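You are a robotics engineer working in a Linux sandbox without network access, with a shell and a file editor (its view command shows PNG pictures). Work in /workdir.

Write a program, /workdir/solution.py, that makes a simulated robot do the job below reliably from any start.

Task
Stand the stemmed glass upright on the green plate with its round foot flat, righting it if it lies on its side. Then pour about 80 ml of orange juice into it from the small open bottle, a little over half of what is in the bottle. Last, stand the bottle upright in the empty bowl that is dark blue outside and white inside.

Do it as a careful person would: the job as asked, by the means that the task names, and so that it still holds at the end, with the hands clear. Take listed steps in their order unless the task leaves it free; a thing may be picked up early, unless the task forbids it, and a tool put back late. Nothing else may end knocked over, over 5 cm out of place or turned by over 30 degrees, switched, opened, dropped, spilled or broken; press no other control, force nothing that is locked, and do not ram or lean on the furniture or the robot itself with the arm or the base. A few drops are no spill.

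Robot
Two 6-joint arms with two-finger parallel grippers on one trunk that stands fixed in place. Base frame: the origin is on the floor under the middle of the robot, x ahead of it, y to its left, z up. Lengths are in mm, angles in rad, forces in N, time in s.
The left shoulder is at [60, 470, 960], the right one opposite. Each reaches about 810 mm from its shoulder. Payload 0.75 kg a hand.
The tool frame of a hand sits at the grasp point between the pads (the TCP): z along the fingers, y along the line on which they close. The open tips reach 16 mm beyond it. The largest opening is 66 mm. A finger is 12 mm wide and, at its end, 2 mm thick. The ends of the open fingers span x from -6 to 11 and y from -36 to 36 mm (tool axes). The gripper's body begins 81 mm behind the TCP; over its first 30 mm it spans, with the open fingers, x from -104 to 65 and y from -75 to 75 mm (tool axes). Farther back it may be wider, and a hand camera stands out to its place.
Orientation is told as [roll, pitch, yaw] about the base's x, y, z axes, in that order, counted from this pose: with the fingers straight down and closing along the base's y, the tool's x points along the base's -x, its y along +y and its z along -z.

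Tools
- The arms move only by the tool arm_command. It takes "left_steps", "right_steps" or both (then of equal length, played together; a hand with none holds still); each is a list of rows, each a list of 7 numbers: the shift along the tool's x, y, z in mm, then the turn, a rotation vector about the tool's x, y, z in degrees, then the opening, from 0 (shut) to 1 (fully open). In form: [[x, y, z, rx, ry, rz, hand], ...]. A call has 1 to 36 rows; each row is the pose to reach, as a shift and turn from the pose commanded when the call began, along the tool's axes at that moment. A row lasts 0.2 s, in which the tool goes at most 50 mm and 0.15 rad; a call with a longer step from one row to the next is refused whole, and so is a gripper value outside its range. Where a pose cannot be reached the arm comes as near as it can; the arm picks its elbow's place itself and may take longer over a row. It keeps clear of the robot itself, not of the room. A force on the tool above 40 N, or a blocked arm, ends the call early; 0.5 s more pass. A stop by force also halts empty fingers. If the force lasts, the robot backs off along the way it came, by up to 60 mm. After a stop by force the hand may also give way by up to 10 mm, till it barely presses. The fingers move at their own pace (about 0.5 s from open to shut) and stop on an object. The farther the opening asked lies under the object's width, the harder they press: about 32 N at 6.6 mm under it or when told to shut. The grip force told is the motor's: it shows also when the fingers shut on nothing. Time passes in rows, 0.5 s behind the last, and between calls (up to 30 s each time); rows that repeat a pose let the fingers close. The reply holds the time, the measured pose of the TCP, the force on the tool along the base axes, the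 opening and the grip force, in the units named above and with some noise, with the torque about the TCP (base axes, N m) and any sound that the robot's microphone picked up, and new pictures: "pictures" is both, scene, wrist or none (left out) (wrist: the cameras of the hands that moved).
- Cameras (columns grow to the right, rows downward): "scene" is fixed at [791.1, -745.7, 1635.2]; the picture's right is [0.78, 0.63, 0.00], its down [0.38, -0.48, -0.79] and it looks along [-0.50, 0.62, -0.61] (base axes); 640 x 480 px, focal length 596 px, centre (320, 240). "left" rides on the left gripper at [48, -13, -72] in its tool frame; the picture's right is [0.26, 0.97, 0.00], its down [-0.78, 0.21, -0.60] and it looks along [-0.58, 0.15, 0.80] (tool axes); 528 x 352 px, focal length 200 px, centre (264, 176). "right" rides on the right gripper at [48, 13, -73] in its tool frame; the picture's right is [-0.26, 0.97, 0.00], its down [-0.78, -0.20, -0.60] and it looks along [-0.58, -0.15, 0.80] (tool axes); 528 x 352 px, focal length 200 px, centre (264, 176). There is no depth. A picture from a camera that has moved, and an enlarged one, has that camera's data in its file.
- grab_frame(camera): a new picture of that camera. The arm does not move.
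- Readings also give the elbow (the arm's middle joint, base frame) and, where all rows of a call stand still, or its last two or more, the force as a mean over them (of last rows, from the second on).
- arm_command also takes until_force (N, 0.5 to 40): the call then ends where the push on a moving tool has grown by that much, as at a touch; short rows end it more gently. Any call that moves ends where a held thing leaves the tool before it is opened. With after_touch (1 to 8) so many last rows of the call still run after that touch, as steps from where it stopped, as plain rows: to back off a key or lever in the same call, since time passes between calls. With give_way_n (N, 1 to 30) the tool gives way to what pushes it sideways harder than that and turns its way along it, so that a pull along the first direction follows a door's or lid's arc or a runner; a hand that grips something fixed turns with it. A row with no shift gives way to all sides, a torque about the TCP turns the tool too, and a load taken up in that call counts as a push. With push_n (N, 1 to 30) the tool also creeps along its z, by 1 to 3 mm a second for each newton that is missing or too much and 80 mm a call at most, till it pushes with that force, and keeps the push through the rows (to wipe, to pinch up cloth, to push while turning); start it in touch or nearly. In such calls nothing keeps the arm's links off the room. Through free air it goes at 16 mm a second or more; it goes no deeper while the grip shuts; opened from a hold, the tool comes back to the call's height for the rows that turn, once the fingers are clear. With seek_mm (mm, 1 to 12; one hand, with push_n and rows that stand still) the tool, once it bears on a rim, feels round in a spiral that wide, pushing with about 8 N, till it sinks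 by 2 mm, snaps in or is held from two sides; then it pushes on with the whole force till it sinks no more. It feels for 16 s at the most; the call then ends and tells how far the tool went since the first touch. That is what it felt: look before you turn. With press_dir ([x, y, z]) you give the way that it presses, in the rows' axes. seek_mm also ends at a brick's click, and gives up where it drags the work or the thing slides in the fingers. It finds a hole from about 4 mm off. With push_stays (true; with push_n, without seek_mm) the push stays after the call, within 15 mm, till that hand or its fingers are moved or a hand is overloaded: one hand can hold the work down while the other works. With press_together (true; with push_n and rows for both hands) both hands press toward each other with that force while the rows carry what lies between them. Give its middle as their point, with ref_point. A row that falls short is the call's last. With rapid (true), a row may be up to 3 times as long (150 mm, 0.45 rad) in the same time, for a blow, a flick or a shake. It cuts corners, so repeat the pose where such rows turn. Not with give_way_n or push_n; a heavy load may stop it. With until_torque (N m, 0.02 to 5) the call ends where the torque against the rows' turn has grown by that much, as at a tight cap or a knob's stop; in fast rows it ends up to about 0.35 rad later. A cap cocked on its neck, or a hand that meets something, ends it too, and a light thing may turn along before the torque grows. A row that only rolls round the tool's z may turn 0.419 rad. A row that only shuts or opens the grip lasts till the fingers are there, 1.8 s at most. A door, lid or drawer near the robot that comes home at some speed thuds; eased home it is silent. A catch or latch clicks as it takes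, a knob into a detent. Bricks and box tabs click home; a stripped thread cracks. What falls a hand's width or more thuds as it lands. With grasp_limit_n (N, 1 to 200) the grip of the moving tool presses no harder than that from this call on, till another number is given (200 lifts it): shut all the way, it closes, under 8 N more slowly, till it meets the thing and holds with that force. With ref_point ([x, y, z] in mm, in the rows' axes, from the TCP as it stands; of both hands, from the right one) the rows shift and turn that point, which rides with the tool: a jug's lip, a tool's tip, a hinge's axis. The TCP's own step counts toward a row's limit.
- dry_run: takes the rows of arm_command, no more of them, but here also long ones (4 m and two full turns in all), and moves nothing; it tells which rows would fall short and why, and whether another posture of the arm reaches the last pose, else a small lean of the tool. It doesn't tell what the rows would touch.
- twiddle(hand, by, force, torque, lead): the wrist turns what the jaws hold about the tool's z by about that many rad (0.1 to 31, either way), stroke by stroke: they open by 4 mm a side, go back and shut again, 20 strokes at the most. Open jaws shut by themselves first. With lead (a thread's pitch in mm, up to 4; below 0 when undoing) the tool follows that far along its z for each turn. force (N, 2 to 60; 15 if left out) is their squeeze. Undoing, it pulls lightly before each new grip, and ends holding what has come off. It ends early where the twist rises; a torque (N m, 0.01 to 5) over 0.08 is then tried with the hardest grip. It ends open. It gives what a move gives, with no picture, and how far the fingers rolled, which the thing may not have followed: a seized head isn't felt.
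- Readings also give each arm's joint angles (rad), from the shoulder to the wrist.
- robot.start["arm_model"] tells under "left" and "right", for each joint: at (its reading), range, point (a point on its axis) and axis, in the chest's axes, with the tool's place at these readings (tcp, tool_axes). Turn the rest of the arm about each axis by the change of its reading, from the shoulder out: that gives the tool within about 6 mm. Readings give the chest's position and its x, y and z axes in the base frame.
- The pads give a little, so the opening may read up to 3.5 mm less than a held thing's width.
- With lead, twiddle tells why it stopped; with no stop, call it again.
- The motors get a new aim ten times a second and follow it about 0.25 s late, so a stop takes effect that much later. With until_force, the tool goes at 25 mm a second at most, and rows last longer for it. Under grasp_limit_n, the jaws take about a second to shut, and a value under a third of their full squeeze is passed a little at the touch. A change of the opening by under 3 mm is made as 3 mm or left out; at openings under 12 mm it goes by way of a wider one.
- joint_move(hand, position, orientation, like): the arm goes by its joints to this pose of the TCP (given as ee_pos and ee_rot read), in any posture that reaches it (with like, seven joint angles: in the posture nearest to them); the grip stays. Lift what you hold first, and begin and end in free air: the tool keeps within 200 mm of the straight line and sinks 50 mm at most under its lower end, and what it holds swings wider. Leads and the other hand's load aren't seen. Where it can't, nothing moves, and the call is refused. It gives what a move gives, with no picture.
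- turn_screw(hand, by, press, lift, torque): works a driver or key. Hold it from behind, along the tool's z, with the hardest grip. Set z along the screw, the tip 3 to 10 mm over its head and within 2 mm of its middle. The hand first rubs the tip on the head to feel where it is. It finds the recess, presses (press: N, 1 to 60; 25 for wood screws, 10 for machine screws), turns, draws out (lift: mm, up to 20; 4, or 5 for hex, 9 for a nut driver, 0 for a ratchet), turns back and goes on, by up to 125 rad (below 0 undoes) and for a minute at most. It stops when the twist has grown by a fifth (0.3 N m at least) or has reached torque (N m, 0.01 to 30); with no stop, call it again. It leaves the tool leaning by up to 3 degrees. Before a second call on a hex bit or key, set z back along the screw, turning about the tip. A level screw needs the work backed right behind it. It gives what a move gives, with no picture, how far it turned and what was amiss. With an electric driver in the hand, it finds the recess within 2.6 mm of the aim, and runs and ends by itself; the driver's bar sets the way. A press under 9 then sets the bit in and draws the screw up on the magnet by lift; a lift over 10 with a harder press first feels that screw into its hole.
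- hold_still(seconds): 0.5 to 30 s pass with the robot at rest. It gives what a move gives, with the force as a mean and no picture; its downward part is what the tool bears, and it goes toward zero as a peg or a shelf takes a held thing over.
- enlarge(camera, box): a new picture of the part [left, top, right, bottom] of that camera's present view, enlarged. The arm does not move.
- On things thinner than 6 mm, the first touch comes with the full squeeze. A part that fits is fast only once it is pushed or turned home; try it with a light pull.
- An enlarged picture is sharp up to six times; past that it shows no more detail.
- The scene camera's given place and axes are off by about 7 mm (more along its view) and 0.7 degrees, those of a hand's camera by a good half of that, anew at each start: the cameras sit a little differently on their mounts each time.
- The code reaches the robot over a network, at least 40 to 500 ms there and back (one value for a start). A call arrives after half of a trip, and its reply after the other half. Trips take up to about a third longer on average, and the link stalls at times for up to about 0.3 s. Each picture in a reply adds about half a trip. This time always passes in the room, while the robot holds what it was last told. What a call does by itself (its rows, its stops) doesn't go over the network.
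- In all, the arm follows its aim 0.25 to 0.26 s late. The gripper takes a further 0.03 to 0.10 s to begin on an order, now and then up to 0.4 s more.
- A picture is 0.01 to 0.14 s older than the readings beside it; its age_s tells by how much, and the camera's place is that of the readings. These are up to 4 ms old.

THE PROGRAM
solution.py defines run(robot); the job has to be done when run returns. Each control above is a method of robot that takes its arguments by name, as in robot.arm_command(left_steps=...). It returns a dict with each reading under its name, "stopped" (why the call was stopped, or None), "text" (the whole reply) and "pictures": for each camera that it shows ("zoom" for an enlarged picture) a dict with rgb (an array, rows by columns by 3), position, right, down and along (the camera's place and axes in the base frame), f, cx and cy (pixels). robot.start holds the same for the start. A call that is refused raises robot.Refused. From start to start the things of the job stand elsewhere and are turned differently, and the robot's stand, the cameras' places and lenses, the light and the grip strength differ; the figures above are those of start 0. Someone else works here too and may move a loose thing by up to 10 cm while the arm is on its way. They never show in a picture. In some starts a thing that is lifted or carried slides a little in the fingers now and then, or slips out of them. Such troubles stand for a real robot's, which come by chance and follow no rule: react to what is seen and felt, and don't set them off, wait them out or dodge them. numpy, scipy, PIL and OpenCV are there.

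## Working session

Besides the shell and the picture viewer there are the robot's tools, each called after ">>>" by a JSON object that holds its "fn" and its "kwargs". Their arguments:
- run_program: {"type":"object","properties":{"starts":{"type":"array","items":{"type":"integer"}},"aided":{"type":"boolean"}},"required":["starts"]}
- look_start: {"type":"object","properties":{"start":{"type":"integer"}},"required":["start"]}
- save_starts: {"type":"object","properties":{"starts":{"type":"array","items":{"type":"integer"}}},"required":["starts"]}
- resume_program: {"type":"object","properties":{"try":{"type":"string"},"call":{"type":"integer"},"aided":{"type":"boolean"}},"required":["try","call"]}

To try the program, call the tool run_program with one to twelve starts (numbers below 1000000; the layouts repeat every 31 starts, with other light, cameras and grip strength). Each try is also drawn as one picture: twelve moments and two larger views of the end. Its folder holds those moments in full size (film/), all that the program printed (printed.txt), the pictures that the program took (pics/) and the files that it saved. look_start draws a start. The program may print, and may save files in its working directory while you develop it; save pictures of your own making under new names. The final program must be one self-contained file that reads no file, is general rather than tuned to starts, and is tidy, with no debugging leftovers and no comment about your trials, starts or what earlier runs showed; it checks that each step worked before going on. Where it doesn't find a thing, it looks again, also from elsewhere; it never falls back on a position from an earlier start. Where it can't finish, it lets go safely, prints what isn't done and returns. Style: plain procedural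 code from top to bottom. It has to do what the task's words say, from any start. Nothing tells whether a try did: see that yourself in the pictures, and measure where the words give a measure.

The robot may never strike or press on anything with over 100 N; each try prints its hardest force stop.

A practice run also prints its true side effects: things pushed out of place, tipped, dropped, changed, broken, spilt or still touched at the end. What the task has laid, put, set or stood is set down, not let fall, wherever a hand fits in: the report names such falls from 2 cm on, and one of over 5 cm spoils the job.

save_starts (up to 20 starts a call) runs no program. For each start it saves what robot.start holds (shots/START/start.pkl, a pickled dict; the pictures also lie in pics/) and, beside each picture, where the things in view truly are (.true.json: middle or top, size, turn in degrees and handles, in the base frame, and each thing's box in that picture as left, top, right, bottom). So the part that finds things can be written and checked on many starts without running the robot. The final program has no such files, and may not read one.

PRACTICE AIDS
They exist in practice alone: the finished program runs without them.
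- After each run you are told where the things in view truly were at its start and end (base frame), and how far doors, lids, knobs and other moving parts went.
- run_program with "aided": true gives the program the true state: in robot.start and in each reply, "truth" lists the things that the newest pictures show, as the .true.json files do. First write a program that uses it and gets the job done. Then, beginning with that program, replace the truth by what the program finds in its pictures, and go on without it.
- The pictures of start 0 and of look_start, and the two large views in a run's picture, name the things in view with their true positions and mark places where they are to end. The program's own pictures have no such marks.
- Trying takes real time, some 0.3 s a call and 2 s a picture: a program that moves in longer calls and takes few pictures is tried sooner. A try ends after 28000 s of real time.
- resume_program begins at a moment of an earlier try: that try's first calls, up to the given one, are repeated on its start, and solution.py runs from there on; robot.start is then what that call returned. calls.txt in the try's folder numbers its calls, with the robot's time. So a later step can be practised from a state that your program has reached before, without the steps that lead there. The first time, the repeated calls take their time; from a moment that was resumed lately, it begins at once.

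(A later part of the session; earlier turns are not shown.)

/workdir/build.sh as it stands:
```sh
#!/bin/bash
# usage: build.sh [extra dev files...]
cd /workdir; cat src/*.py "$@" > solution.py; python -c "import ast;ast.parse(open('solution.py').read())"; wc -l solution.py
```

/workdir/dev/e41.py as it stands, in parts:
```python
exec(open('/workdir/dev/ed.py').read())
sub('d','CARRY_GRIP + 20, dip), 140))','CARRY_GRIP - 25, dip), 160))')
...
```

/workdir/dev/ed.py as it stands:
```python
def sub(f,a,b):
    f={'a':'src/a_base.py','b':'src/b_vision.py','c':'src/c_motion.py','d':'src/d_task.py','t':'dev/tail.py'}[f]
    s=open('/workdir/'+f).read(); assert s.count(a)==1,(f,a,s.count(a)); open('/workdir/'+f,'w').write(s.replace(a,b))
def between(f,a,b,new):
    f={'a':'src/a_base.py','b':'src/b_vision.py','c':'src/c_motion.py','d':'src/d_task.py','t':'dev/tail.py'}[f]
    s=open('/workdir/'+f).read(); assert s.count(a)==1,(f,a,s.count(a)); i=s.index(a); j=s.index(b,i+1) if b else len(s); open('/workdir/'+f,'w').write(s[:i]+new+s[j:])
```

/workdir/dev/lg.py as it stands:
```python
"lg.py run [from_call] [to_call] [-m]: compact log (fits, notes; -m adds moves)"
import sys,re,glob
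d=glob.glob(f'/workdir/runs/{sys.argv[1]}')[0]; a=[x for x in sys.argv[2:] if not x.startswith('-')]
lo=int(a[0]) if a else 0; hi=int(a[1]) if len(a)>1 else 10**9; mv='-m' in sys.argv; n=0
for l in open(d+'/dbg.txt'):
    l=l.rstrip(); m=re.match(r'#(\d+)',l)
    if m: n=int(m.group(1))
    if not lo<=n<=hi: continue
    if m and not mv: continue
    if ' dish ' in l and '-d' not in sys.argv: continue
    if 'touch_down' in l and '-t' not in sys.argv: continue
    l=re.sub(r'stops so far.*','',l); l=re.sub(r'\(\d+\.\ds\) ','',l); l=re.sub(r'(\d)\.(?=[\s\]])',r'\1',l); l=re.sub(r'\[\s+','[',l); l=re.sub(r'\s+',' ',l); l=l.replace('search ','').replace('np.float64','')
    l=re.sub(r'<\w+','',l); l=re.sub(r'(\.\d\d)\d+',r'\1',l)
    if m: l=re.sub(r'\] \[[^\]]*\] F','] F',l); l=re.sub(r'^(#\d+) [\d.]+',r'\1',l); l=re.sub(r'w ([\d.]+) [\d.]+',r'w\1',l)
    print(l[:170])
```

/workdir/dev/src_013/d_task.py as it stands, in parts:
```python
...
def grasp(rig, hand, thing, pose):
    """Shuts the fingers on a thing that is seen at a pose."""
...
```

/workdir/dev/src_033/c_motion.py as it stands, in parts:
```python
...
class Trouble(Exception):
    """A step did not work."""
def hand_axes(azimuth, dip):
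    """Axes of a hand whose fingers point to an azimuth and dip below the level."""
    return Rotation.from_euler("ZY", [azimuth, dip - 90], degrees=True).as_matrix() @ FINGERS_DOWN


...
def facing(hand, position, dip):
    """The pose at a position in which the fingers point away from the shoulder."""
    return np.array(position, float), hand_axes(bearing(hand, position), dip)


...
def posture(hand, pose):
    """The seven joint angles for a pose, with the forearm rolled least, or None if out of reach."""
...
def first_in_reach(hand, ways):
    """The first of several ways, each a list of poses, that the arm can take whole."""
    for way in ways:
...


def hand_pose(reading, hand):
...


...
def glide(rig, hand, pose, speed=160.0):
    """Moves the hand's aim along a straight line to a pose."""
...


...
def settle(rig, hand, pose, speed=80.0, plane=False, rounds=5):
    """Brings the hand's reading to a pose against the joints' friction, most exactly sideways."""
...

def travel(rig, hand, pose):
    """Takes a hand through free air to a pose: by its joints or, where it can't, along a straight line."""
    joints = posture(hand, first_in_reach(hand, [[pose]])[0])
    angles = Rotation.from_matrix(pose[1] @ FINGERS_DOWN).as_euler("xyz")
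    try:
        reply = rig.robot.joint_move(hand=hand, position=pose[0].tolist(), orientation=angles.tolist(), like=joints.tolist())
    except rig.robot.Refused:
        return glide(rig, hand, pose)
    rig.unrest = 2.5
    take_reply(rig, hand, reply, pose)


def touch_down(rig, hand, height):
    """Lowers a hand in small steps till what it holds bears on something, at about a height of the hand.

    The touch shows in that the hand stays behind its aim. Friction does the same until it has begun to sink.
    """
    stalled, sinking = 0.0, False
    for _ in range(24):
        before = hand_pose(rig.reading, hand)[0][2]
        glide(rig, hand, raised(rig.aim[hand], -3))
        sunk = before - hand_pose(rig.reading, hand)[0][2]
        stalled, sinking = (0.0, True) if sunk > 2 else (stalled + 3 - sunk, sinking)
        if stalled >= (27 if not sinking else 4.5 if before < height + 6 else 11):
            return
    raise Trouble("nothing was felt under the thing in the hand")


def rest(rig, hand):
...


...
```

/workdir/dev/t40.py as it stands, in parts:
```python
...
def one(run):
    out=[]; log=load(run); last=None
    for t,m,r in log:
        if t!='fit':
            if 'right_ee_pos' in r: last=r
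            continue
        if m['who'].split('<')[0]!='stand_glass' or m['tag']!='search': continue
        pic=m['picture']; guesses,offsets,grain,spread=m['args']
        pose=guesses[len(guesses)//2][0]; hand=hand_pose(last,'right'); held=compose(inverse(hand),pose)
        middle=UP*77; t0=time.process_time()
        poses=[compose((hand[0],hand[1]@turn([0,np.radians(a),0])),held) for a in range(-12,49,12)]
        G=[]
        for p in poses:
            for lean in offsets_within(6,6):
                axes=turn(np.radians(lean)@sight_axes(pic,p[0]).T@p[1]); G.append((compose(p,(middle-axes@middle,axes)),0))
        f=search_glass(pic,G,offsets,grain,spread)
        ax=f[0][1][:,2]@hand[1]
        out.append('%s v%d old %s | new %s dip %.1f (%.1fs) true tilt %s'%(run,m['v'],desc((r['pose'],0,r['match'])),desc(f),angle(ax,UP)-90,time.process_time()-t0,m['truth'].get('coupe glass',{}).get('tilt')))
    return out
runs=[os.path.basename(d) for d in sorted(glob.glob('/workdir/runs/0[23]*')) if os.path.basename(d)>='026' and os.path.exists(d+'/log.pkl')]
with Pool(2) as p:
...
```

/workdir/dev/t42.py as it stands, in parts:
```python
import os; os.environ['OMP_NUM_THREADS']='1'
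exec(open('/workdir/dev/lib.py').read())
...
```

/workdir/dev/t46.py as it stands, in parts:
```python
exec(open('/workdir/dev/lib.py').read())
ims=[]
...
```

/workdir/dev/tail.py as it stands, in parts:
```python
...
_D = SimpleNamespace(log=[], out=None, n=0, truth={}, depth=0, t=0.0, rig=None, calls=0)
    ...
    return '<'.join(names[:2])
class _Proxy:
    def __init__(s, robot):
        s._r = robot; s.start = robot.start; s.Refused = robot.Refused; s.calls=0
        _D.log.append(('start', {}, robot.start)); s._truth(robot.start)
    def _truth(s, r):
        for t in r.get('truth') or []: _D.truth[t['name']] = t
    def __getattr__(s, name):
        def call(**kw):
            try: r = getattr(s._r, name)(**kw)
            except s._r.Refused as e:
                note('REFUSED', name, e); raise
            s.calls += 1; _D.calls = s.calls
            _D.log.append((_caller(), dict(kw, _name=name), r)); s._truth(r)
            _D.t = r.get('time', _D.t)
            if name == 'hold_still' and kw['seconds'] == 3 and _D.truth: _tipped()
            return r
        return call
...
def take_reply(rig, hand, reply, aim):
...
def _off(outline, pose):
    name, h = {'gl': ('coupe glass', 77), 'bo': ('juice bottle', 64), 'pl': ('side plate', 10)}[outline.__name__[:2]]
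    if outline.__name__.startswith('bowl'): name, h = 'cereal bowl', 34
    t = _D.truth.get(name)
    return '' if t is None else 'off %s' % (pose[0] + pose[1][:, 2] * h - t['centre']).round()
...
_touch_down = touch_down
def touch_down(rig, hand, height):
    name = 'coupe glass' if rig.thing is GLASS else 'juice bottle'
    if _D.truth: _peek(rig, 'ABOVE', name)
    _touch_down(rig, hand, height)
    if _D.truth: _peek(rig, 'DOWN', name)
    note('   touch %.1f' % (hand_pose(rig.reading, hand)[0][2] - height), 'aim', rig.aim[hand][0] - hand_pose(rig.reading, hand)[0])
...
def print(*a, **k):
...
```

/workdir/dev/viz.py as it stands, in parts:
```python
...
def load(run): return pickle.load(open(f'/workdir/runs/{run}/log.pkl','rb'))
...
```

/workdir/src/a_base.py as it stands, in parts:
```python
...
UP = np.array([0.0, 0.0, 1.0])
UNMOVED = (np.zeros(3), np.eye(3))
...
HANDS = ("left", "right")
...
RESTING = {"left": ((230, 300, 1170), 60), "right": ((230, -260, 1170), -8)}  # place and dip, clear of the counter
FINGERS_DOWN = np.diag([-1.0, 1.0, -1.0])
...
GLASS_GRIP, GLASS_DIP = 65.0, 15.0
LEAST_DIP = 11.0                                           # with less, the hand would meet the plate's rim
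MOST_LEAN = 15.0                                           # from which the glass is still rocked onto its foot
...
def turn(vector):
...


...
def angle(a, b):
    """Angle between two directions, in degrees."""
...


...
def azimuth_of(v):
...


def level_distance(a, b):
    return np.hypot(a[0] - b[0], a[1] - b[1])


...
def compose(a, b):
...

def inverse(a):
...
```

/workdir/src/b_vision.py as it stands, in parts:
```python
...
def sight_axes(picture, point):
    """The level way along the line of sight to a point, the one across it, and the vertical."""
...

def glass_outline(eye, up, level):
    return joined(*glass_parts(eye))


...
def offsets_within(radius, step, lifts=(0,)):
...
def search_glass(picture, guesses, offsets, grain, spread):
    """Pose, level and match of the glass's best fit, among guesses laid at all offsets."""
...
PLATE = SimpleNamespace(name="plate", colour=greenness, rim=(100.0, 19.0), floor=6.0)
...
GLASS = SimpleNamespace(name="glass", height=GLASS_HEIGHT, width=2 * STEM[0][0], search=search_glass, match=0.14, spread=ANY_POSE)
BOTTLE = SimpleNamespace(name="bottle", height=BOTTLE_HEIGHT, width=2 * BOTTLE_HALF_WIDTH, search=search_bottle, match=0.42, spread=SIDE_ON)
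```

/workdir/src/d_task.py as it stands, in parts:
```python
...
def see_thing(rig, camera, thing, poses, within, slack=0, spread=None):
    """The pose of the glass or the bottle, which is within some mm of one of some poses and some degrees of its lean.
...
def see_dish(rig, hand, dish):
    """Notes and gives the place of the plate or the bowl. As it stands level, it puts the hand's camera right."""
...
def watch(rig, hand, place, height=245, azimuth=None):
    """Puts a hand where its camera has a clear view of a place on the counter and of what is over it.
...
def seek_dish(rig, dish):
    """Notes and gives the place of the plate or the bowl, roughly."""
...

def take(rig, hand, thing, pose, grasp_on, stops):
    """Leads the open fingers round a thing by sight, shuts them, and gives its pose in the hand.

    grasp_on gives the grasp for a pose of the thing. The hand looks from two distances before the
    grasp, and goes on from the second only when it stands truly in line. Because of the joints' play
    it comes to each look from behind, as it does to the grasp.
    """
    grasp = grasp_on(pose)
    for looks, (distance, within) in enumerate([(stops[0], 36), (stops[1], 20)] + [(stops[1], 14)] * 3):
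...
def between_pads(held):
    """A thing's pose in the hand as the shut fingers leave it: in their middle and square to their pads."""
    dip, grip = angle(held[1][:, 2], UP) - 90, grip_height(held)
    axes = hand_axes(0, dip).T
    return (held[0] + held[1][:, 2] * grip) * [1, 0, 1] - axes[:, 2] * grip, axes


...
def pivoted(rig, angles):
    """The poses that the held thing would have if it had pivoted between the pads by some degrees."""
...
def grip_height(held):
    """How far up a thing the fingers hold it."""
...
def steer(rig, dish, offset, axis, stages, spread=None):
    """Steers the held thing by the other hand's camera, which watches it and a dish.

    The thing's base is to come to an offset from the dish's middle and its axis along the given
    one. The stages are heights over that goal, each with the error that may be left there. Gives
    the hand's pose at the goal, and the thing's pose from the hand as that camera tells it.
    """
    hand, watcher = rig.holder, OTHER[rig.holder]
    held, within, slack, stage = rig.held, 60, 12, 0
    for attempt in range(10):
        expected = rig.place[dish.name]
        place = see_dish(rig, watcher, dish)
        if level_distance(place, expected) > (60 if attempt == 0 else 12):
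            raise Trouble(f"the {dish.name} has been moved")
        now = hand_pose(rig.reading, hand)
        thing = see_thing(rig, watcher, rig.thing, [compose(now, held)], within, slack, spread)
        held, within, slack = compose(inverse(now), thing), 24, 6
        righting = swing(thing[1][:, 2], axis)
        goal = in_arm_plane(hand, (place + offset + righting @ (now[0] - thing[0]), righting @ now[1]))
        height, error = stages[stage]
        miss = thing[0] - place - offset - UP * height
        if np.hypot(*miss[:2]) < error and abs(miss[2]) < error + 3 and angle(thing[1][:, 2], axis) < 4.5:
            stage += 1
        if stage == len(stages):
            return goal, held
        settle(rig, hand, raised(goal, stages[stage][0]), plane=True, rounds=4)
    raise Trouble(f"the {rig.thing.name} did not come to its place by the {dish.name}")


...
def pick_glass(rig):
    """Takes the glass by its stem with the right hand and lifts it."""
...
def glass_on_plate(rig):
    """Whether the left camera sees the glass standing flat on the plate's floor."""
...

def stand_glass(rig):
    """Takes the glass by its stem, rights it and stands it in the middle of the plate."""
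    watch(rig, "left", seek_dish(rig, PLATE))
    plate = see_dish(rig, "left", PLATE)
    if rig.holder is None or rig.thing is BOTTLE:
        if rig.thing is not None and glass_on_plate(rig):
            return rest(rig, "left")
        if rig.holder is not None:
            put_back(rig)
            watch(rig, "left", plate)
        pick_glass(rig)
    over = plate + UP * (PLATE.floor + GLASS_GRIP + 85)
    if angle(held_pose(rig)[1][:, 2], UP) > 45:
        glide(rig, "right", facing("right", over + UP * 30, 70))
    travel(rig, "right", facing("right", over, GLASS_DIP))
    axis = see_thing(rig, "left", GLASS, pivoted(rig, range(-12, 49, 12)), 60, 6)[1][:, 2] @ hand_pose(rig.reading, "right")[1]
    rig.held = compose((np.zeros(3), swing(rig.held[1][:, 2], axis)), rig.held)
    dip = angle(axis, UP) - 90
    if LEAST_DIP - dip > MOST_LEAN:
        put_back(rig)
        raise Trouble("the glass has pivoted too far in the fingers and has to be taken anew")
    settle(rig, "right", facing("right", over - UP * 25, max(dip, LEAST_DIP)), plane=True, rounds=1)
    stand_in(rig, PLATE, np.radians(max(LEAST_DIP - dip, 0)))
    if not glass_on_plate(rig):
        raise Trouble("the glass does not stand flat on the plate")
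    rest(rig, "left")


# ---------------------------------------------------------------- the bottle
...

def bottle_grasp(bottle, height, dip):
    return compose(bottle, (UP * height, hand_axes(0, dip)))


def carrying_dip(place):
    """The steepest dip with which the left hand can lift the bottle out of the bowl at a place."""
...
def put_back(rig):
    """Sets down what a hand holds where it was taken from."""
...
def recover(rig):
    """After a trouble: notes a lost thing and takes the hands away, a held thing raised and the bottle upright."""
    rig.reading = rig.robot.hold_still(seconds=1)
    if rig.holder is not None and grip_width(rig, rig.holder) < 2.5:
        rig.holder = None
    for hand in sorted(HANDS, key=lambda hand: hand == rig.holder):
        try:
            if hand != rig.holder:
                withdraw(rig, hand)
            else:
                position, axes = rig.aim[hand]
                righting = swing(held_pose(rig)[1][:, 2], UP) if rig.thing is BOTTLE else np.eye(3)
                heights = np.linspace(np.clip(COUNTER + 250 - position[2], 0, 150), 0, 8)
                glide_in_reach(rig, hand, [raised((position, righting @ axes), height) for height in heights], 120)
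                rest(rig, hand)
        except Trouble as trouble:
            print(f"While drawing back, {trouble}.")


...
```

View /workdir/dev/v.png

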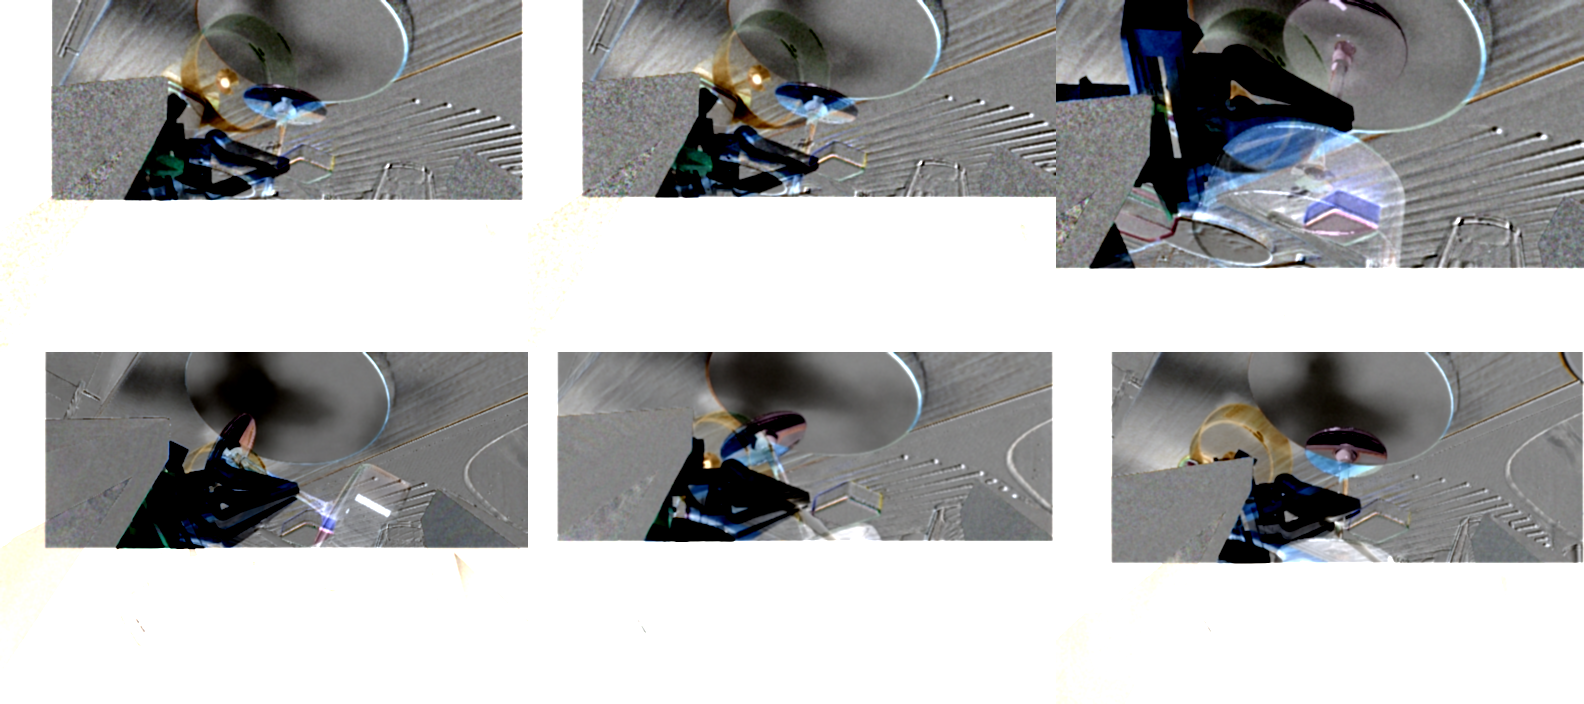

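```bash
cd /workdir; cat > dev/t47.py <<'EOF'
import os; os.environ['OMP_NUM_THREADS']='1'
exec(open('/workdir/dev/lib.py').read())
from multiprocessing import Pool
cv2.setNumThreads(1)
def guesses_for(pic,poses,slack):
    middle=UP*77; leans=np.radians(offsets_within(slack,6))@sight_axes(pic,poses[0][0]).T
    return [(compose(p,(middle-a@middle,a)),0) for p in poses for a in turn(leans@p[1])]
def one(run):
    out=[]; log=load(run); last=None
    for t,m,r in log:
        if t!='fit':
            if 'right_ee_pos' in r: last=r
            continue
        who=m['who'].split('<')[0]
        if who not in('stand_glass','steer') or m['outline']!='glass_outline': continue
        pic=m['picture']; guesses,offsets,grain,spread=m['args']; hand=hand_pose(last,'right')
        tt=m['truth'].get('coupe glass',{}).get('tilt')
        s=lambda f:'%4.1f/%4.0f m%.2f'%(angle(f[0][1][:,2],UP),azimuth_of(f[0][1][:,2]),f[2])
        if who=='steer':
            pose=guesses[len(guesses)//2][0]
            fs=[search_glass(pic,guesses_for(pic,[pose],sl),offsets,grain,spread) for sl in (0,6,12)]
            out.append('%s v%d steer true %s '%(run,m['v'],tt)+' | '.join(map(s,fs)))
        else:
            pose=guesses[len(guesses)//2][0] if len(guesses)!=30 else guesses[7][0]; held=compose(inverse(hand),pose)
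            fs=[search_glass(pic,guesses_for(pic,[compose((hand[0],hand[1]@turn([0,np.radians(a),0])),held) for a in range(-12,85,st)],sl),offsets,grain,spread) for st,sl in((12,6),(6,0),(6,6))]
            out.append('%s v%d FIRST true %s '%(run,m['v'],tt)+' | '.join(map(s,fs)))
    return out
runs=[os.path.basename(d) for d in sorted(glob.glob('/workdir/runs/0[23]*')) if os.path.basename(d)>='026' and os.path.exists(d+'/log.pkl')]
with Pool(2) as p:
    for o in p.imap(one,runs):
        for l in o:
            ms=[float(x.split('/')[0].split()[-1]) for x in l.split('|')]
            if 'FIRST' in l or max(ms)-min(ms)>1.5 or min(float(x.split('m')[-1]) for x in l.split('|'))<0.2: print(l.replace('start',''))
EOF
python dev/t47.py
```

```text
026_0 v9 FIRST true 7  6.4/  23 m0.22 |  6.4/  23 m0.22 |  6.4/  23 m0.22
026_10 v9 FIRST true 13 13.2/  55 m0.25 | 14.0/  35 m0.17 | 13.2/  55 m0.25
026_12 v9 FIRST true 6  5.7/  30 m0.27 |  5.6/  30 m0.27 |  6.7/  63 m0.28
026_14 v9 FIRST true 19 19.5/  34 m0.25 | 19.8/  34 m0.26 | 20.2/  34 m0.27
026_16 v9 FIRST true 3  3.8/ -58 m0.31 |  0.7/  -2 m0.31 |  0.9/ -12 m0.31
026_17 v9 FIRST true 6  6.0/  58 m0.20 |  6.0/  58 m0.20 |  6.0/  58 m0.20
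026_17 v11 steer true 2 16.4/ -50 m0.22 | 16.4/ -50 m0.22 |  2.2/ 109 m0.26
026_17 v15 steer true 1  1.1/  58 m0.19 |  1.1/  58 m0.19 |  1.1/  58 m0.19
026_17 v17 steer true 1  0.6/ 116 m0.17 |  0.6/ 116 m0.17 |  0.6/ 116 m0.17
026_18 v9 FIRST true 6  5.1/  33 m0.32 |  5.1/  33 m0.32 |  5.1/  33 m0.32
026_5 v9 FIRST true 7  6.9/  46 m0.21 |  7.0/  16 m0.19 |  6.9/  46 m0.21
026_6 v9 FIRST true 2  2.5/ 101 m0.23 |  2.5/ 101 m0.23 |  2.5/ 101 m0.23
026_6 v11 steer true 2  2.7/ 101 m0.22 |  6.9/ 113 m0.23 |  6.9/ 113 m0.23
026_6 v13 steer true 5  1.9/ -64 m0.23 |  4.1/ -59 m0.22 |  4.1/ -59 m0.22
026_6 v15 steer true 1  0.2/   7 m0.16 |  0.2/   7 m0.16 |  0.2/   6 m0.16
026_7 v9 FIRST true 8  8.4/  32 m0.29 |  8.4/  32 m0.28 |  8.4/  32 m0.29
026_8 v9 FIRST true 2  2.1/  69 m0.30 |  2.1/  69 m0.30 |  2.0/  69 m0.30
026_9 v9 FIRST true 4  3.0/  58 m0.26 |  3.0/  58 m0.26 |  3.0/  58 m0.26
033_10 v10 FIRST true 33 32.8/  37 m0.17 | 32.8/  37 m0.17 | 32.8/  37 m0.17
033_10 v13 FIRST true 43 43.3/  27 m0.06 | 42.9/  27 m0.07 | 42.0/  35 m0.14
033_10 v16 FIRST true 47 47.2/  36 m0.28 | 47.3/  36 m0.28 | 47.2/  36 m0.28
033_10 v19 FIRST true 52 51.4/  34 m0.24 | 59.0/  22 m0.14 | 62.3/  23 m0.11
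033_16 v9 FIRST true 4  4.9/ -30 m0.28 |  2.5/  17 m0.26 |  4.9/ -30 m0.28
033_19 v9 FIRST true 8  7.9/  58 m0.25 |  8.0/  58 m0.25 |  7.9/  58 m0.25
033_7 v9 FIRST true 6  5.5/  32 m0.28 |  5.5/  32 m0.28 |  5.5/  32 m0.28
034_19 v9 FIRST true 67 67.2/  41 m0.22 | 67.3/  41 m0.22 | 67.2/  41 m0.22
034_19 v12 FIRST true 65 66.2/  39 m0.19 | 66.4/  39 m0.19 | 66.3/  39 m0.19
034_19 v15 FIRST true 66 65.5/  41 m0.23 | 65.5/  41 m0.22 | 65.5/  41 m0.23
034_19 v18 FIRST true 68 68.3/  41 m0.25 | 68.3/  41 m0.25 | 68.3/  41 m0.25
034_20 v22 FIRST true 4  4.9/ -47 m0.16 |  1.2/  23 m0.16 |  4.9/ -47 m0.16
034_20 v24 steer true 4  4.9/ -73 m0.19 |  4.9/ -73 m0.19 | 15.8/ -65 m0.19
034_20 v26 steer true 12  1.6/ -99 m0.02 |  6.4/ 124 m0.11 | 12.0/ 121 m0.28
034_20 v29 FIRST true 4  4.7/ -56 m0.26 |  4.9/ -56 m0.26 |  4.7/ -56 m0.26
```

```bash
cd /workdir; cat > dev/t48.py <<'EOF'
import re,glob
for d in sorted(glob.glob('/workdir/runs/0[23]*/dbg.txt')):
    if d.split('/')[-2]<'022': continue
    seq=[];prev=None
    for l in open(d):
        m=re.match(r'#\d+ [\d.]+ (\S+) ([lr]) at \[([^\]]*)\] err \[([^\]]*)\]',l)
        if m:
            z=float(m.group(3).split()[2]); e=float(m.group(4).split()[2])
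            if m.group(1).startswith('touch_down'):
                if not seq: seq=['%s (%.0f)'%(m.group(2),prev[1])]
                seq.append('%.0f%s'%(e,'v' if prev[0]-z>2 else ''))
            prev=(z,e)
        if l.startswith('   touch'):
            print(d.split('/')[-2].replace('start',''),' '.join(seq),l.split()[1]); seq=[]
EOF
python dev/t48.py
```

```text
022_11 r (-3) -3v -4v -2 1 4 2.0
022_11 l (-8) -8v -7v -7v -4 -1 0.8
022_2 r (-5) -7v -5 -2 0 1.2
022_2 l (-2) -1v 2 4 7 10 24.9
022_25 r (-4) -4v -5v -4 -1 2.2
022_4 r (-21) -18 -14 -7 -7v -6 -4 -1 0.9
022_4 l (-10) -7 -5 -4v -2 0 3 -1.7
023_13 r (-5) -4v -4v -2 -0 2 0.5
023_13 l (-6) -6v -5 -4 -1 2.1
023_13 l (-5) -6v -5v -6v -4 -1 1 0.6
023_2 r (-6) -6v -7v -4 -1 1.4
023_2 l (-37) -35 -33 -33v -33v -30 -28 -1.0
023_25 r (-5) -4v -4v -4v -1 1 1.2
023_25 l (-34) -30 -31v -29 -26 -1.6
023_3 r (-10) -8 -7 -6 -4 -1 1 4 4v 7 10 -2.3
023_3 l (-7) -6v -5 -4v -5v -4v -4v -4v -4v -3 0 3 -0.1
026_0 r (-5) -6v -5v -5v -2 1 0.6
026_0 l (-5) -3 -3v -4v -2 1 -1.9
026_10 r (-20) -15 -11 -8 -7v -7v -5 -3 0 -1.7
026_12 r (-6) -4 -4v -2 0 2.2
026_12 l (-5) -7v -6 -3 -0 2.7
026_14 r (-9) -10v -8 -7 -4 2.4
026_14 l (-7) -5 -3 -4v -4v -3 -0 2 -2.4
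026_16 r (-5) -4 -4v -4v -1 1 1.4
026_17 r (-3) -3v -3v -0 2 2.4
026_17 l (-6) -4 -4v -4v -4v -1 2 -2.4
026_18 r (-6) -4 -3v -3v -0 2 1.4
026_18 l (-10) -8 -6 -5 -4v -2 1 0.6
026_5 r (-4) -3v -4v -2 1 1.8
026_6 r (-4) -4v -4v -2 0 3 1.8
026_6 l (-6) -5 -5v -5v -2 0 -0.8
026_7 r (-5) -4v -5v -2 1 1.2
026_7 l (-5) -5v -5v -5v -4v -1 2 -2.7
026_8 r (-5) -6v -5v -4v -2 1 0.7
026_8 l (-6) -6v -6v -6v -4 -1 -1.4
026_9 r (-5) -4 -4v -2 1 3 1.5
026_9 l (-4) -4v -4v -4v -3 -0 3 -1.6
033_10 r (-4) -3 -2 -2v -1v 0 2 2v 2v 3v 3v 2v 3v 5 7 8v 10 13 -7.8
033_16 r (-4) -4v -4v -2 1 2.8
033_19 r (-7) -7v -6 -5v -2 1 0.5
033_7 r (-5) -4v -5v -5v -2 1 1.8
033_7 l (-4) -5v -6v -4 -4v -2 1 -3.4
034_20 r (-1) -3v -3v -1 1 4 0.6
034_20 l (-2) -0 2 5 8 10 13 16 18 21 24 26 7.1
```

```bash
cd /workdir; cat > dev/e42.py <<'EOF'
exec(open('/workdir/dev/ed.py').read())
between('c','def travel(rig, hand, pose):','def touch_down','''def move_joints(rig, hand, pose):
    """Takes a hand to a pose by its joints. Gives whether the robot found a way."""
    joints = posture(hand, first_in_reach(hand, [[pose]])[0])
    angles = Rotation.from_matrix(pose[1] @ FINGERS_DOWN).as_euler("xyz")
    try:
        reply = rig.robot.joint_move(hand=hand, position=pose[0].tolist(), orientation=angles.tolist(), like=joints.tolist())
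    except rig.robot.Refused:
        return False
    rig.unrest = 2.5
    take_reply(rig, hand, reply, pose)
    return True


def travel(rig, hand, pose):
    """Takes a hand through free air to a pose: at once or else by way of poses in the arm's plane."""
    if not move_joints(rig, hand, pose):
        for stop in [facing(hand, position, min(dip_of(axes[:, 2]), 75)) for position, axes in (rig.aim[hand], pose)] + [pose]:
            if not move_joints(rig, hand, stop):
                glide(rig, hand, stop)


''')
sub('a','''def level_distance''','''def dip_of(v):
    return angle(v, UP) - 90


def level_distance''')
between('c','''        sunk = before - hand_pose''','''    raise Trouble("nothing was felt''','''        after = hand_pose(rig.reading, hand)[0][2]
        stalled, sinking = (0.0, True) if before - after > 2 else (stalled + 3 - (before - after), sinking)
        if after - rig.aim[hand][0][2] > 9 or sinking and stalled >= (4.5 if before < height + 6 else 11):
            return
''')
sub('d','dip, grip = angle(held[1][:, 2], UP) - 90, grip_height(held)','dip, grip = dip_of(held[1][:, 2]), grip_height(held)')
sub('d','''    held, within, slack, stage = rig.held, 60, 12, 0
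''','''    held, stage = rig.held, 0
''')
sub('d','''        thing = see_thing(rig, watcher, rig.thing, [compose(now, held)], within, slack, spread)
        held, within, slack = compose(inverse(now), thing), 24, 6
''','''        thing = see_thing(rig, watcher, rig.thing, [compose(now, (held[0], rig.held[1]))], 24 if attempt else 60, 9, spread)
        held = compose(inverse(now), thing)
''')
between('d','def stand_glass(rig):','    settle(rig, "right", facing("right", over - UP * 25','''def stand_glass(rig):
    """Takes the glass by its stem, rights it and stands it in the middle of the plate.

    A glass that has pivoted far in the fingers is laid down again, where the counter turns it back.
    """
    seek_dish(rig, PLATE)
    if rig.holder is None or rig.thing is BOTTLE:
        if rig.thing is not None:
            watch(rig, "left", rig.place["plate"])
            stands = glass_on_plate(rig)
            rest(rig, "left")
            if stands:
                return
        if rig.holder is not None:
            put_back(rig)
        pick_glass(rig)
    watch(rig, "left", rig.place["plate"])
    over = see_dish(rig, "left", PLATE) + UP * (PLATE.floor + GLASS_GRIP + 85)
    if dip_of(rig.aim["right"][1][:, 2]) > 60:
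        glide(rig, "right", facing("right", over + UP * 30, 70))
    travel(rig, "right", facing("right", over, GLASS_DIP))
    glass = see_thing(rig, "left", GLASS, pivoted(rig, range(-24, 85, 12)), 60, 6)
    dip = dip_of(glass[1][:, 2] @ hand_pose(rig.reading, "right")[1])
    rig.held = inverse(grasp(UNMOVED, grip_height(rig.held), max(dip, GLASS_DIP - 35)))
    if LEAST_DIP - dip > MOST_LEAN:
        put_back(rig)
        raise Trouble("the glass has pivoted too far in the fingers")
''')
sub('d','''def bottle_grasp(bottle, height, dip):
    return compose(bottle, (UP * height, hand_axes(0, dip)))


''','')
s=open('/workdir/src/d_task.py').read().replace('bottle_grasp(','grasp_on(XX').replace('grasp_on(XX','gripping(').replace('inverse(grasp(UNMOVED','inverse(gripping(UNMOVED')
open('/workdir/src/d_task.py','w').write(s)
sub('d','''def take(rig, hand, thing''','''def gripping(pose, height, dip):
    """The pose of a hand that grips a thing on its axis, with the fingers toward the thing's x axis."""
    return compose(pose, (UP * height, hand_axes(0, dip)))


def take(rig, hand, thing''')
sub('t','''        def call(**kw):
            try: r = getattr(s._r, name)(**kw)
''','''        def call(**kw):
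            key = (name, kw.get('camera') or kw.get('hand') or [k for k in kw if k.endswith('steps')][:1] and [k for k in kw if k.endswith('steps')][0] or '')
            q = _REPLAY.get(key)
            try: r = q.pop(0) if q else getattr(s._r, name)(**kw)
''')
sub('t','''class _Proxy:
    def __init__(s, robot):
        s._r = robot; s.start = robot.start; s.Refused = robot.Refused; s.calls=0
        _D.log.append(('start', {}, robot.start)); s._truth(robot.start)
''','''_REPLAY, _FROM = {}, None
class _Proxy:
    def __init__(s, robot):
        s._r = robot; s.start = robot.start; s.Refused = robot.Refused; s.calls=0
        if _FROM:
            old = [e for e in pickle.load(open('/workdir/runs/%s/log.pkl' % _FROM[0], 'rb')) if e[0] != 'fit'][:_FROM[1] + 1]
            s.start = old[0][2]
            for _, kw, r in old[1:]:
                _REPLAY.setdefault((kw['_name'], kw.get('camera') or kw.get('hand') or ([k for k in kw if k.endswith('steps')] or [''])[0]), []).append(r)
        _D.log.append(('start', {}, s.start)); s._truth(s.start)
''')
sub('t','''key = (name, kw.get('camera') or kw.get('hand') or [k for k in kw if k.endswith('steps')][:1] and [k for k in kw if k.endswith('steps')][0] or '')''','''key = (name, kw.get('camera') or kw.get('hand') or ([k for k in kw if k.endswith('steps')] or [''])[0])''')
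EOF
python dev/e42.py; cat > dev/from.py <<'EOF'
_FROM = ('034_start19', 19)
def serve_juice(rig): pass
def stand_bottle(rig): pass
EOF
./build.sh dev/tail.py dev/from.py; head -20 runs/034_start19/calls.txt | cut -c1-100 | tr '\n' ';'; grep -n "gripping(" src/d_task.py
```

```text
1402 solution.py
1 0.2 s enlarge;2 2.8 s joint_move;3 6.2 s hold_still;4 6.6 s enlarge;5 7.7 s enlarge;6 11.6 s joint_move;7 15.0 s hold_still;8 15.4 s enlarge;9 18.5 s arm_command;10 20.0 s arm_command;11 21.6 s hold_still;12 21.9 s enlarge;13 24.6 s arm_command;14 26.2 s hold_still;15 26.6 s enlarge;16 29.0 s arm_command;17 29.4 s enlarge;18 31.7 s arm_command;19 32.1 s enlarge;20 35.4 s arm_command;141:def gripping(pose, height, dip):
321:    rig.held = inverse(gripping(UNMOVED, grip_height(rig.held), max(dip, GLASS_DIP - 35)))
349:    return take(rig, hand, BOTTLE, bottle, lambda pose: gripping(pose, height, dip), (85, 46))
356:    travel(rig, "left", drawn_back(gripping((on_counter(bottle[0]), bottle[1]), CARRY_GRIP - 25, dip), 160))
389:    travel(rig, taker, drawn_back(gripping(bottle, height, dip), 130))
```

```bash
cd /workdir; python - <<'EOF'
exec(open('/workdir/dev/ed.py').read())
sub('t',"for _, kw, r in old[1:]:\n","for _, kw, r in [e for i, e in enumerate(old) if i and i not in _FROM[2:]]:\n")
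EOF
sed -i "s/19)$/19, 2, 3, 4)/" dev/from.py; cat dev/from.py; ./build.sh dev/tail.py dev/from.py
```

```text
_FROM = ('034_start19', 19, 2, 3, 4)
def serve_juice(rig): pass
def stand_bottle(rig): pass
1402 solution.py
```

>>> {"fn": "resume_program", "kwargs": {"try": "034_start19", "call": 19, "aided": true}}

```text
start 19: the program ran to its end; ended at 221 s after 100 calls; force stops 0; side effects: none; picture: runs/036_start19/film.png
truly, at the start (base frame, mm): coupe glass middle [488.0, -338.0, 956.0], turned -49.0 degrees; side plate middle [479.0, -165.0, 910.0], turned 59.0 degrees; juice bottle middle [453.0, 320.0, 964.0], turned -78.0 degrees; cereal bowl middle [471.0, 135.0, 934.0], turned -149.0 degrees; lid middle [480.0, -480.0, 1007.0], turned -90.0 degrees; tea tin middle [480.0, -480.0, 956.0], turned -90.0 degrees; bottle cap middle [570.0, 290.0, 908.0], turned -90.0 degrees
truly, at the end (base frame, mm): coupe glass middle [480.0, -159.0, 983.0], turned -117.0 degrees; side plate middle [478.0, -160.0, 910.0], turned 60.0 degrees; juice bottle middle [453.0, 320.0, 964.0], turned -78.0 degrees; cereal bowl middle [471.0, 135.0, 934.0], turned -149.0 degrees; lid middle [480.0, -484.0, 1007.0], turned -89.0 degrees; tea tin middle [480.0, -484.0, 956.0], turned -89.0 degrees; bottle cap middle [570.0, 290.0, 908.0], turned -90.0 degrees
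truly, parts that move: spray rocker turns from 12 (shut) to 0 (open) degrees: 0 at the start, 0 to 0 on the way, 0 at the end; spray head slides from 0 (shut) to 150 (open) mm: -0 at the start, -0 to -0 on the way, -0 at the end; pause button slides from 3 (shut) to 0 (open) mm: -0 at the start, -0 to -0 on the way, -0 at the end
While standing the glass on the plate: the glass has pivoted too far in the fingers.
Done: the glass stands on the plate with about 0 ml in it, the bottle in the bowl.
```

```bash
cd /workdir; python dev/lg.py 036_start19 16 200 -m -t| cut -c1-135 | grep -v "settle r"
```

```text
#17 lift r at [487.5 -345.3 1088.4] err [-0.2 -0.9 -8 ] F [-21 -6 -14] w8.4 q4,5 0.03 1.78
#18 move_joints l at [355.5 23.3 1136.5] err [0.4 -0.9 -8.5] F [-1 3 0] w66.1 q4,5 -0.00 1.20
#21 stand_glass r at [478.3 -168.6 1076.1] err [-0.8 -1.5 -9.9] F [-17 -12 -12] w8.4 q4,5 0.01 1.39
#22 move_joints r at [481.1 -165.2 1031.4] err [2 1.9 -24.6] F [13 9 -4] w8.4 q4,5 -0.00 -0.26
 v9 stand_glass glass [439.8 -188.6 988.2] tilt 66.9 az 40 yaw 38.0 level 72.0 m 0.20 off [-0 -1 0]
#25 move_joints l at [232.7 296.3 1166.4] err [2.7 -3.7 -3.6] F [6 -6 8] w66.1 q4,5 -0.00 1.42
REFUSED joint_move it found no way there; nothing moved
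#26 move_joints r at [480 -165.7 1032.2] err [0.9 1.4 -23.8] F [9 6 -5] w8.4 q4,5 0.00 -0.26
#27 move_joints r at [489.5 -342.4 1078.9] err [1.9 1.5 -23.8] F [0 1 -10] w8.4 q4,5 0.00 0.91
#28 move_joints r at [486.6 -344.6 1094 ] err [-1 -0.7 -8.7] F [-18 1 -10] w8.1 q4,5 0.64 1.61
 ABOVE v10 coupe glass [481.0, -329.0, 973.0] tilt 102 plate [478.0, -165.0, 910.0] tilt 0 bowl [471.0, 135.0, 934.0] tilt 0
#31 touch_down r at [486.9 -344.4 990.4] err [-1.7 -1.2 -4.1] F [4 0 6] w8.1 q4,5 0.67 1.34
#32 touch_down r at [487.7 -343.9 988.7] err [-0.9 -0.7 -2.8] F [7 -0 5] w8.1 q4,5 0.68 1.33
#33 touch_down r at [488 -343.9 988.1] err [-0.6 -0.7 -0.4] F [0 -2 7] w8.1 q4,5 0.68 1.33
#34 touch_down r at [488.6 -344.1 987 ] err [-0 -0.9 1.5] F [4 -2 12] w8.4 q4,5 0.68 1.32
#35 touch_down r at [489.1 -344 986.6] err [0.5 -0.8 4.1] F [6 -2 16] w8.4 q4,5 0.68 1.31
#36 touch_down r at [489.6 -344.7 982.7] err [1 -1.5 3.2] F [4 -2 11] w8.4 q4,5 0.69 1.30
#37 touch_down r at [490.6 -345.7 979.3] err [2 -2.5 2.8] F [2 -2 10] w8.4 q4,5 0.69 1.30
#38 touch_down r at [490.7 -345.9 976.3] err [2.1 -2.7 2.8] F [4 -3 10] w8.4 q4,5 0.69 1.29
#39 touch_down r at [490.1 -346.2 971.8] err [1.5 -3 1.3] F [4 -4 9] w8.4 q4,5 0.69 1.28
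#40 touch_down r at [489.5 -346.7 968.4] err [0.9 -3.5 0.9] F [3 -4 9] w8.4 q4,5 0.69 1.27
#41 touch_down r at [490 -347 967.7] err [1.4 -3.8 3.2] F [5 -6 13] w8.4 q4,5 0.69 1.27
#42 touch_down r at [490.7 -347.8 966.8] err [2.1 -4.6 5.3] F [3 -6 14] w8.4 q4,5 0.69 1.26
#43 touch_down r at [490.9 -348.6 964.7] err [2.3 -5.4 6.2] F [4 -6 17] w8.4 q4,5 0.70 1.25
#44 touch_down r at [491.1 -348.5 964.7] err [2.5 -5.3 9.2] F [4 -7 19] w8.4 q4,5 0.70 1.25
 DOWN v11 coupe glass [485.0, -332.0, 948.0] tilt 84 plate [478.0, -160.0, 910.0] tilt 0 bowl [471.0, 135.0, 934.0] tilt 0
 touch 12.0 aim [-2.5 5.3 -9.2]
#46 withdraw r at [487.5 -343 966.7] err [-1.1 0.2 -14 ] F [-7 1 -6] w66.1 q4,5 0.69 1.29
#47 glide_in_reach r at [488.5 -416 1079.4] err [1.6 1 -14 ] F [-8 3 -8] w66.1 q4,5 0.65 1.70
#48 move_joints r at [232.4 -258.2 1165.7] err [2.4 1.8 -4.3] F [5 6 7] w66.1 q4,5 0.04 -0.20
!! While standing the glass on the plate: the glass has pivoted too far in the fingers.
#50 withdraw l at [228.8 301.5 1179.1] err [-1.2 1.5 -2.5] F [-4 4 -10] w66.1 q4,5 -0.00 1.46
#51 glide_in_reach l at [186.8 344.6 1301.1] err [-0.8 2.2 -2.4] F [-2 4 -17] w66.1 q4,5 0.00 1.92
#52 move_joints l at [231.9 297.8 1165.8] err [1.9 -2.2 -4.2] F [7 -6 9] w66.1 q4,5 -0.00 1.43
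#53 withdraw r at [231.2 -258.8 1168.3] err [1.2 1.2 -11.8] F [4 4 -9] w66.1 q4,5 -0.01 -0.18
#54 glide_in_reach r at [193.9 -304.8 1179.7] err [1.3 1.4 -1 ] F [5 6 8] w66.1 q4,5 0.00 0.09
#55 move_joints r at [228.2 -261.4 1162.6] err [-1.8 -1.4 -7.4] F [-6 -8 -5] w66.1 q4,5 0.03 -0.20
#57 move_joints l at [344 44.7 1184.1] err [0.8 0.1 -5.9] F [-10 18 -16] w66.1 q4,5 -0.00 1.55
 v14 glass_on_plate glass [476.8 -171.9 924 ] tilt 1.9 az -119 yaw 90.0 level 72.0 m -0.11 off [-10 158 53]
#61 move_joints l at [231.7 297.6 1165.7] err [1.7 -2.4 -4.3] F [4 -6 9] w66.1 q4,5 0.00 1.43
 v15 seek_glass glass [486.9 -406.2 931.5] tilt 83.8 az 91 yaw 89.2 level 0.0 m 0.47 off [0 2 -8]
#63 move_joints r at [483.3 -318.3 1071.5] err [-1.5 1.9 -5.4] F [-20 -9 -12] w66.1 q4,5 -0.14 1.81
 v16 pick_glass glass [490.8 -393.7 929.9] tilt 81.8 az 93 yaw 89.8 level 72.0 m 0.32 off [2 14 -7]
#66 take r at [487.5 -319.1 992.6] err [0.3 2 -16 ] F [18 7 5] w66.1 q4,5 -0.12 1.57
 v17 take glass [488.5 -400.2 929.9] tilt 78.5 az 93 yaw 0.8 level 72.0 m 0.25 off [-0 7 -3]
#70 take r at [483.6 -334.7 955.3] err [-1.6 0.3 -12.5] F [15 6 3] w66.1 q4,5 -0.06 1.41
 v18 take glass [487.2 -402.9 933.4] tilt 79.4 az 93 yaw 87.9 level 72.0 m 0.24 off [-1 5 -0]
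 OPEN v19 coupe glass [485.0, -332.0, 948.0] tilt 84 plate [478.0, -160.0, 910.0] tilt 0 bowl [471.0, 135.0, 934.0] tilt 0
#78 set_grip r at [484.5 -340 946.1] err [-0.5 0.9 -15.6] F [12 4 0] w5.9 q4,5 -0.06 1.32
 SHUT v20 coupe glass [486.0, -333.0, 948.0] tilt 84 plate [478.0, -160.0, 910.0] tilt 0 bowl [471.0, 135.0, 934.0] tilt 0
#80 lift r at [485.6 -341.4 1094.5] err [0.6 -0.5 -7.2] F [-20 -8 -15] w5.9 q4,5 -0.07 1.78
#81 move_joints l at [335.2 54.6 1183.7] err [0.2 1 -6.3] F [-9 14 -12] w66.1 q4,5 -0.00 1.45
#84 stand_glass r at [478.3 -164.7 1079.9] err [0.1 -1.6 -6.1] F [2 -1 5] w5.9 q4,5 0.00 1.40
#85 move_joints r at [480.8 -161.1 1032.1] err [2.6 2 -23.9] F [12 12 -4] w5.9 q4,5 0.01 -0.25
 v22 stand_glass glass [469.7 -162.7 959.4] tilt 14.1 az 52 yaw 34.7 level 72.0 m 0.32 off [0 -1 2]
 HELD glass tcp in thing [-0 0 64.7] dip 4.4 lean 6.6
 v24 steer glass [471.5 -156.6 968.6] tilt 6.0 az 54 yaw 36.5 level 72.0 m 0.27 off [0 -2 1]
 v26 steer glass [477.2 -162.4 939.4] tilt 6.7 az 35 yaw 34.8 level 72.0 m 0.39 off [-0 -1 1]
 v28 steer glass [479.2 -162.2 918.7] tilt 6.4 az 32 yaw 35.0 level 72.0 m 0.27 off [1 -2 0]
 ABOVE v29 coupe glass [486.0, -156.0, 994.0] tilt 7 plate [478.0, -160.0, 910.0] tilt 0 bowl [471.0, 135.0, 934.0] tilt 0
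#102 touch_down r at [486.9 -173.1 992.1] err [-1.3 0.1 -5 ] F [2 2 7] w5.9 q4,5 -0.00 -0.61
#103 touch_down r at [487.1 -173.3 988.7] err [-1.1 -0.1 -5.4] F [3 1 6] w5.9 q4,5 -0.00 -0.63
#104 touch_down r at [487.3 -172.9 986.7] err [-0.9 0.3 -4.4] F [-0 2 7] w5.9 q4,5 -0.00 -0.64
#105 touch_down r at [487.4 -173 986.5] err [-0.8 0.2 -1.6] F [1 2 8] w5.9 q4,5 -0.01 -0.65
#106 touch_down r at [487.8 -172.9 986.2] err [-0.4 0.3 1.1] F [1 2 8] w5.9 q4,5 -0.01 -0.66
 DOWN v30 coupe glass [486.0, -156.0, 987.0] tilt 6 plate [478.0, -160.0, 910.0] tilt 0 bowl [471.0, 135.0, 934.0] tilt 0
 touch -0.4 aim [0.4 -0.3 -1.1]
#108 stand_in r at [483.5 -175.6 982.9] err [1.3 2.1 2.4] F [5 4 9] w5.9 q4,5 -0.01 -0.70
#109 withdraw r at [481.4 -178.1 978.5] err [-0.8 -0.4 -20.4] F [5 5 -10] w66.1 q4,5 -0.00 -0.64
#110 glide_in_reach r at [387.2 -243.7 1027.1] err [2.3 1.4 -9.4] F [11 8 -7] w66.1 q4,5 -0.01 -0.55
#111 move_joints r at [233 -258.6 1166.9] err [3 1.4 -3.1] F [7 9 4] w66.1 q4,5 0.00 -0.21
 v32 glass_on_plate glass [480.5 -163.1 905.7] tilt 0.2 az 140 yaw 90.0 level 72.0 m 0.45 off [0 -4 -0]
#115 move_joints l at [231.6 297.6 1165.4] err [1.6 -2.4 -4.6] F [3 -6 10] w66.1 q4,5 0.00 1.43
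!! Done: the glass stands on the plate with about 0 ml in it, the bottle in the bowl.
```

```bash
cd /workdir; python - <<'EOF'
exec(open('/workdir/dev/ed.py').read())
between('d','''    rig.held = inverse(gripping(UNMOVED, grip_height''','''    settle(rig, "right", facing("right", over - UP * 25''','''    if LEAST_DIP - dip > MOST_LEAN:
        rig.held = inverse(gripping(UNMOVED, grip_height(rig.held), (dip + GLASS_DIP) / 2))
        put_back(rig)
        raise Trouble("the glass has pivoted too far in the fingers")
    rig.held = inverse(gripping(UNMOVED, grip_height(rig.held), dip))
''')
sub('d','is laid down again, where the counter turns it back.','is laid down again: the hand makes up for half of that, the counter for the rest.')
sub('d','''    for hand in sorted(HANDS, key=lambda hand: hand == rig.holder):
        try:
''','''    for hand in sorted(HANDS, key=lambda hand: hand == rig.holder):
        if np.allclose(rig.aim[hand][0], RESTING[hand][0]):
            continue
        try:
''')
EOF
./build.sh dev/tail.py
```

```text
1402 solution.py
```

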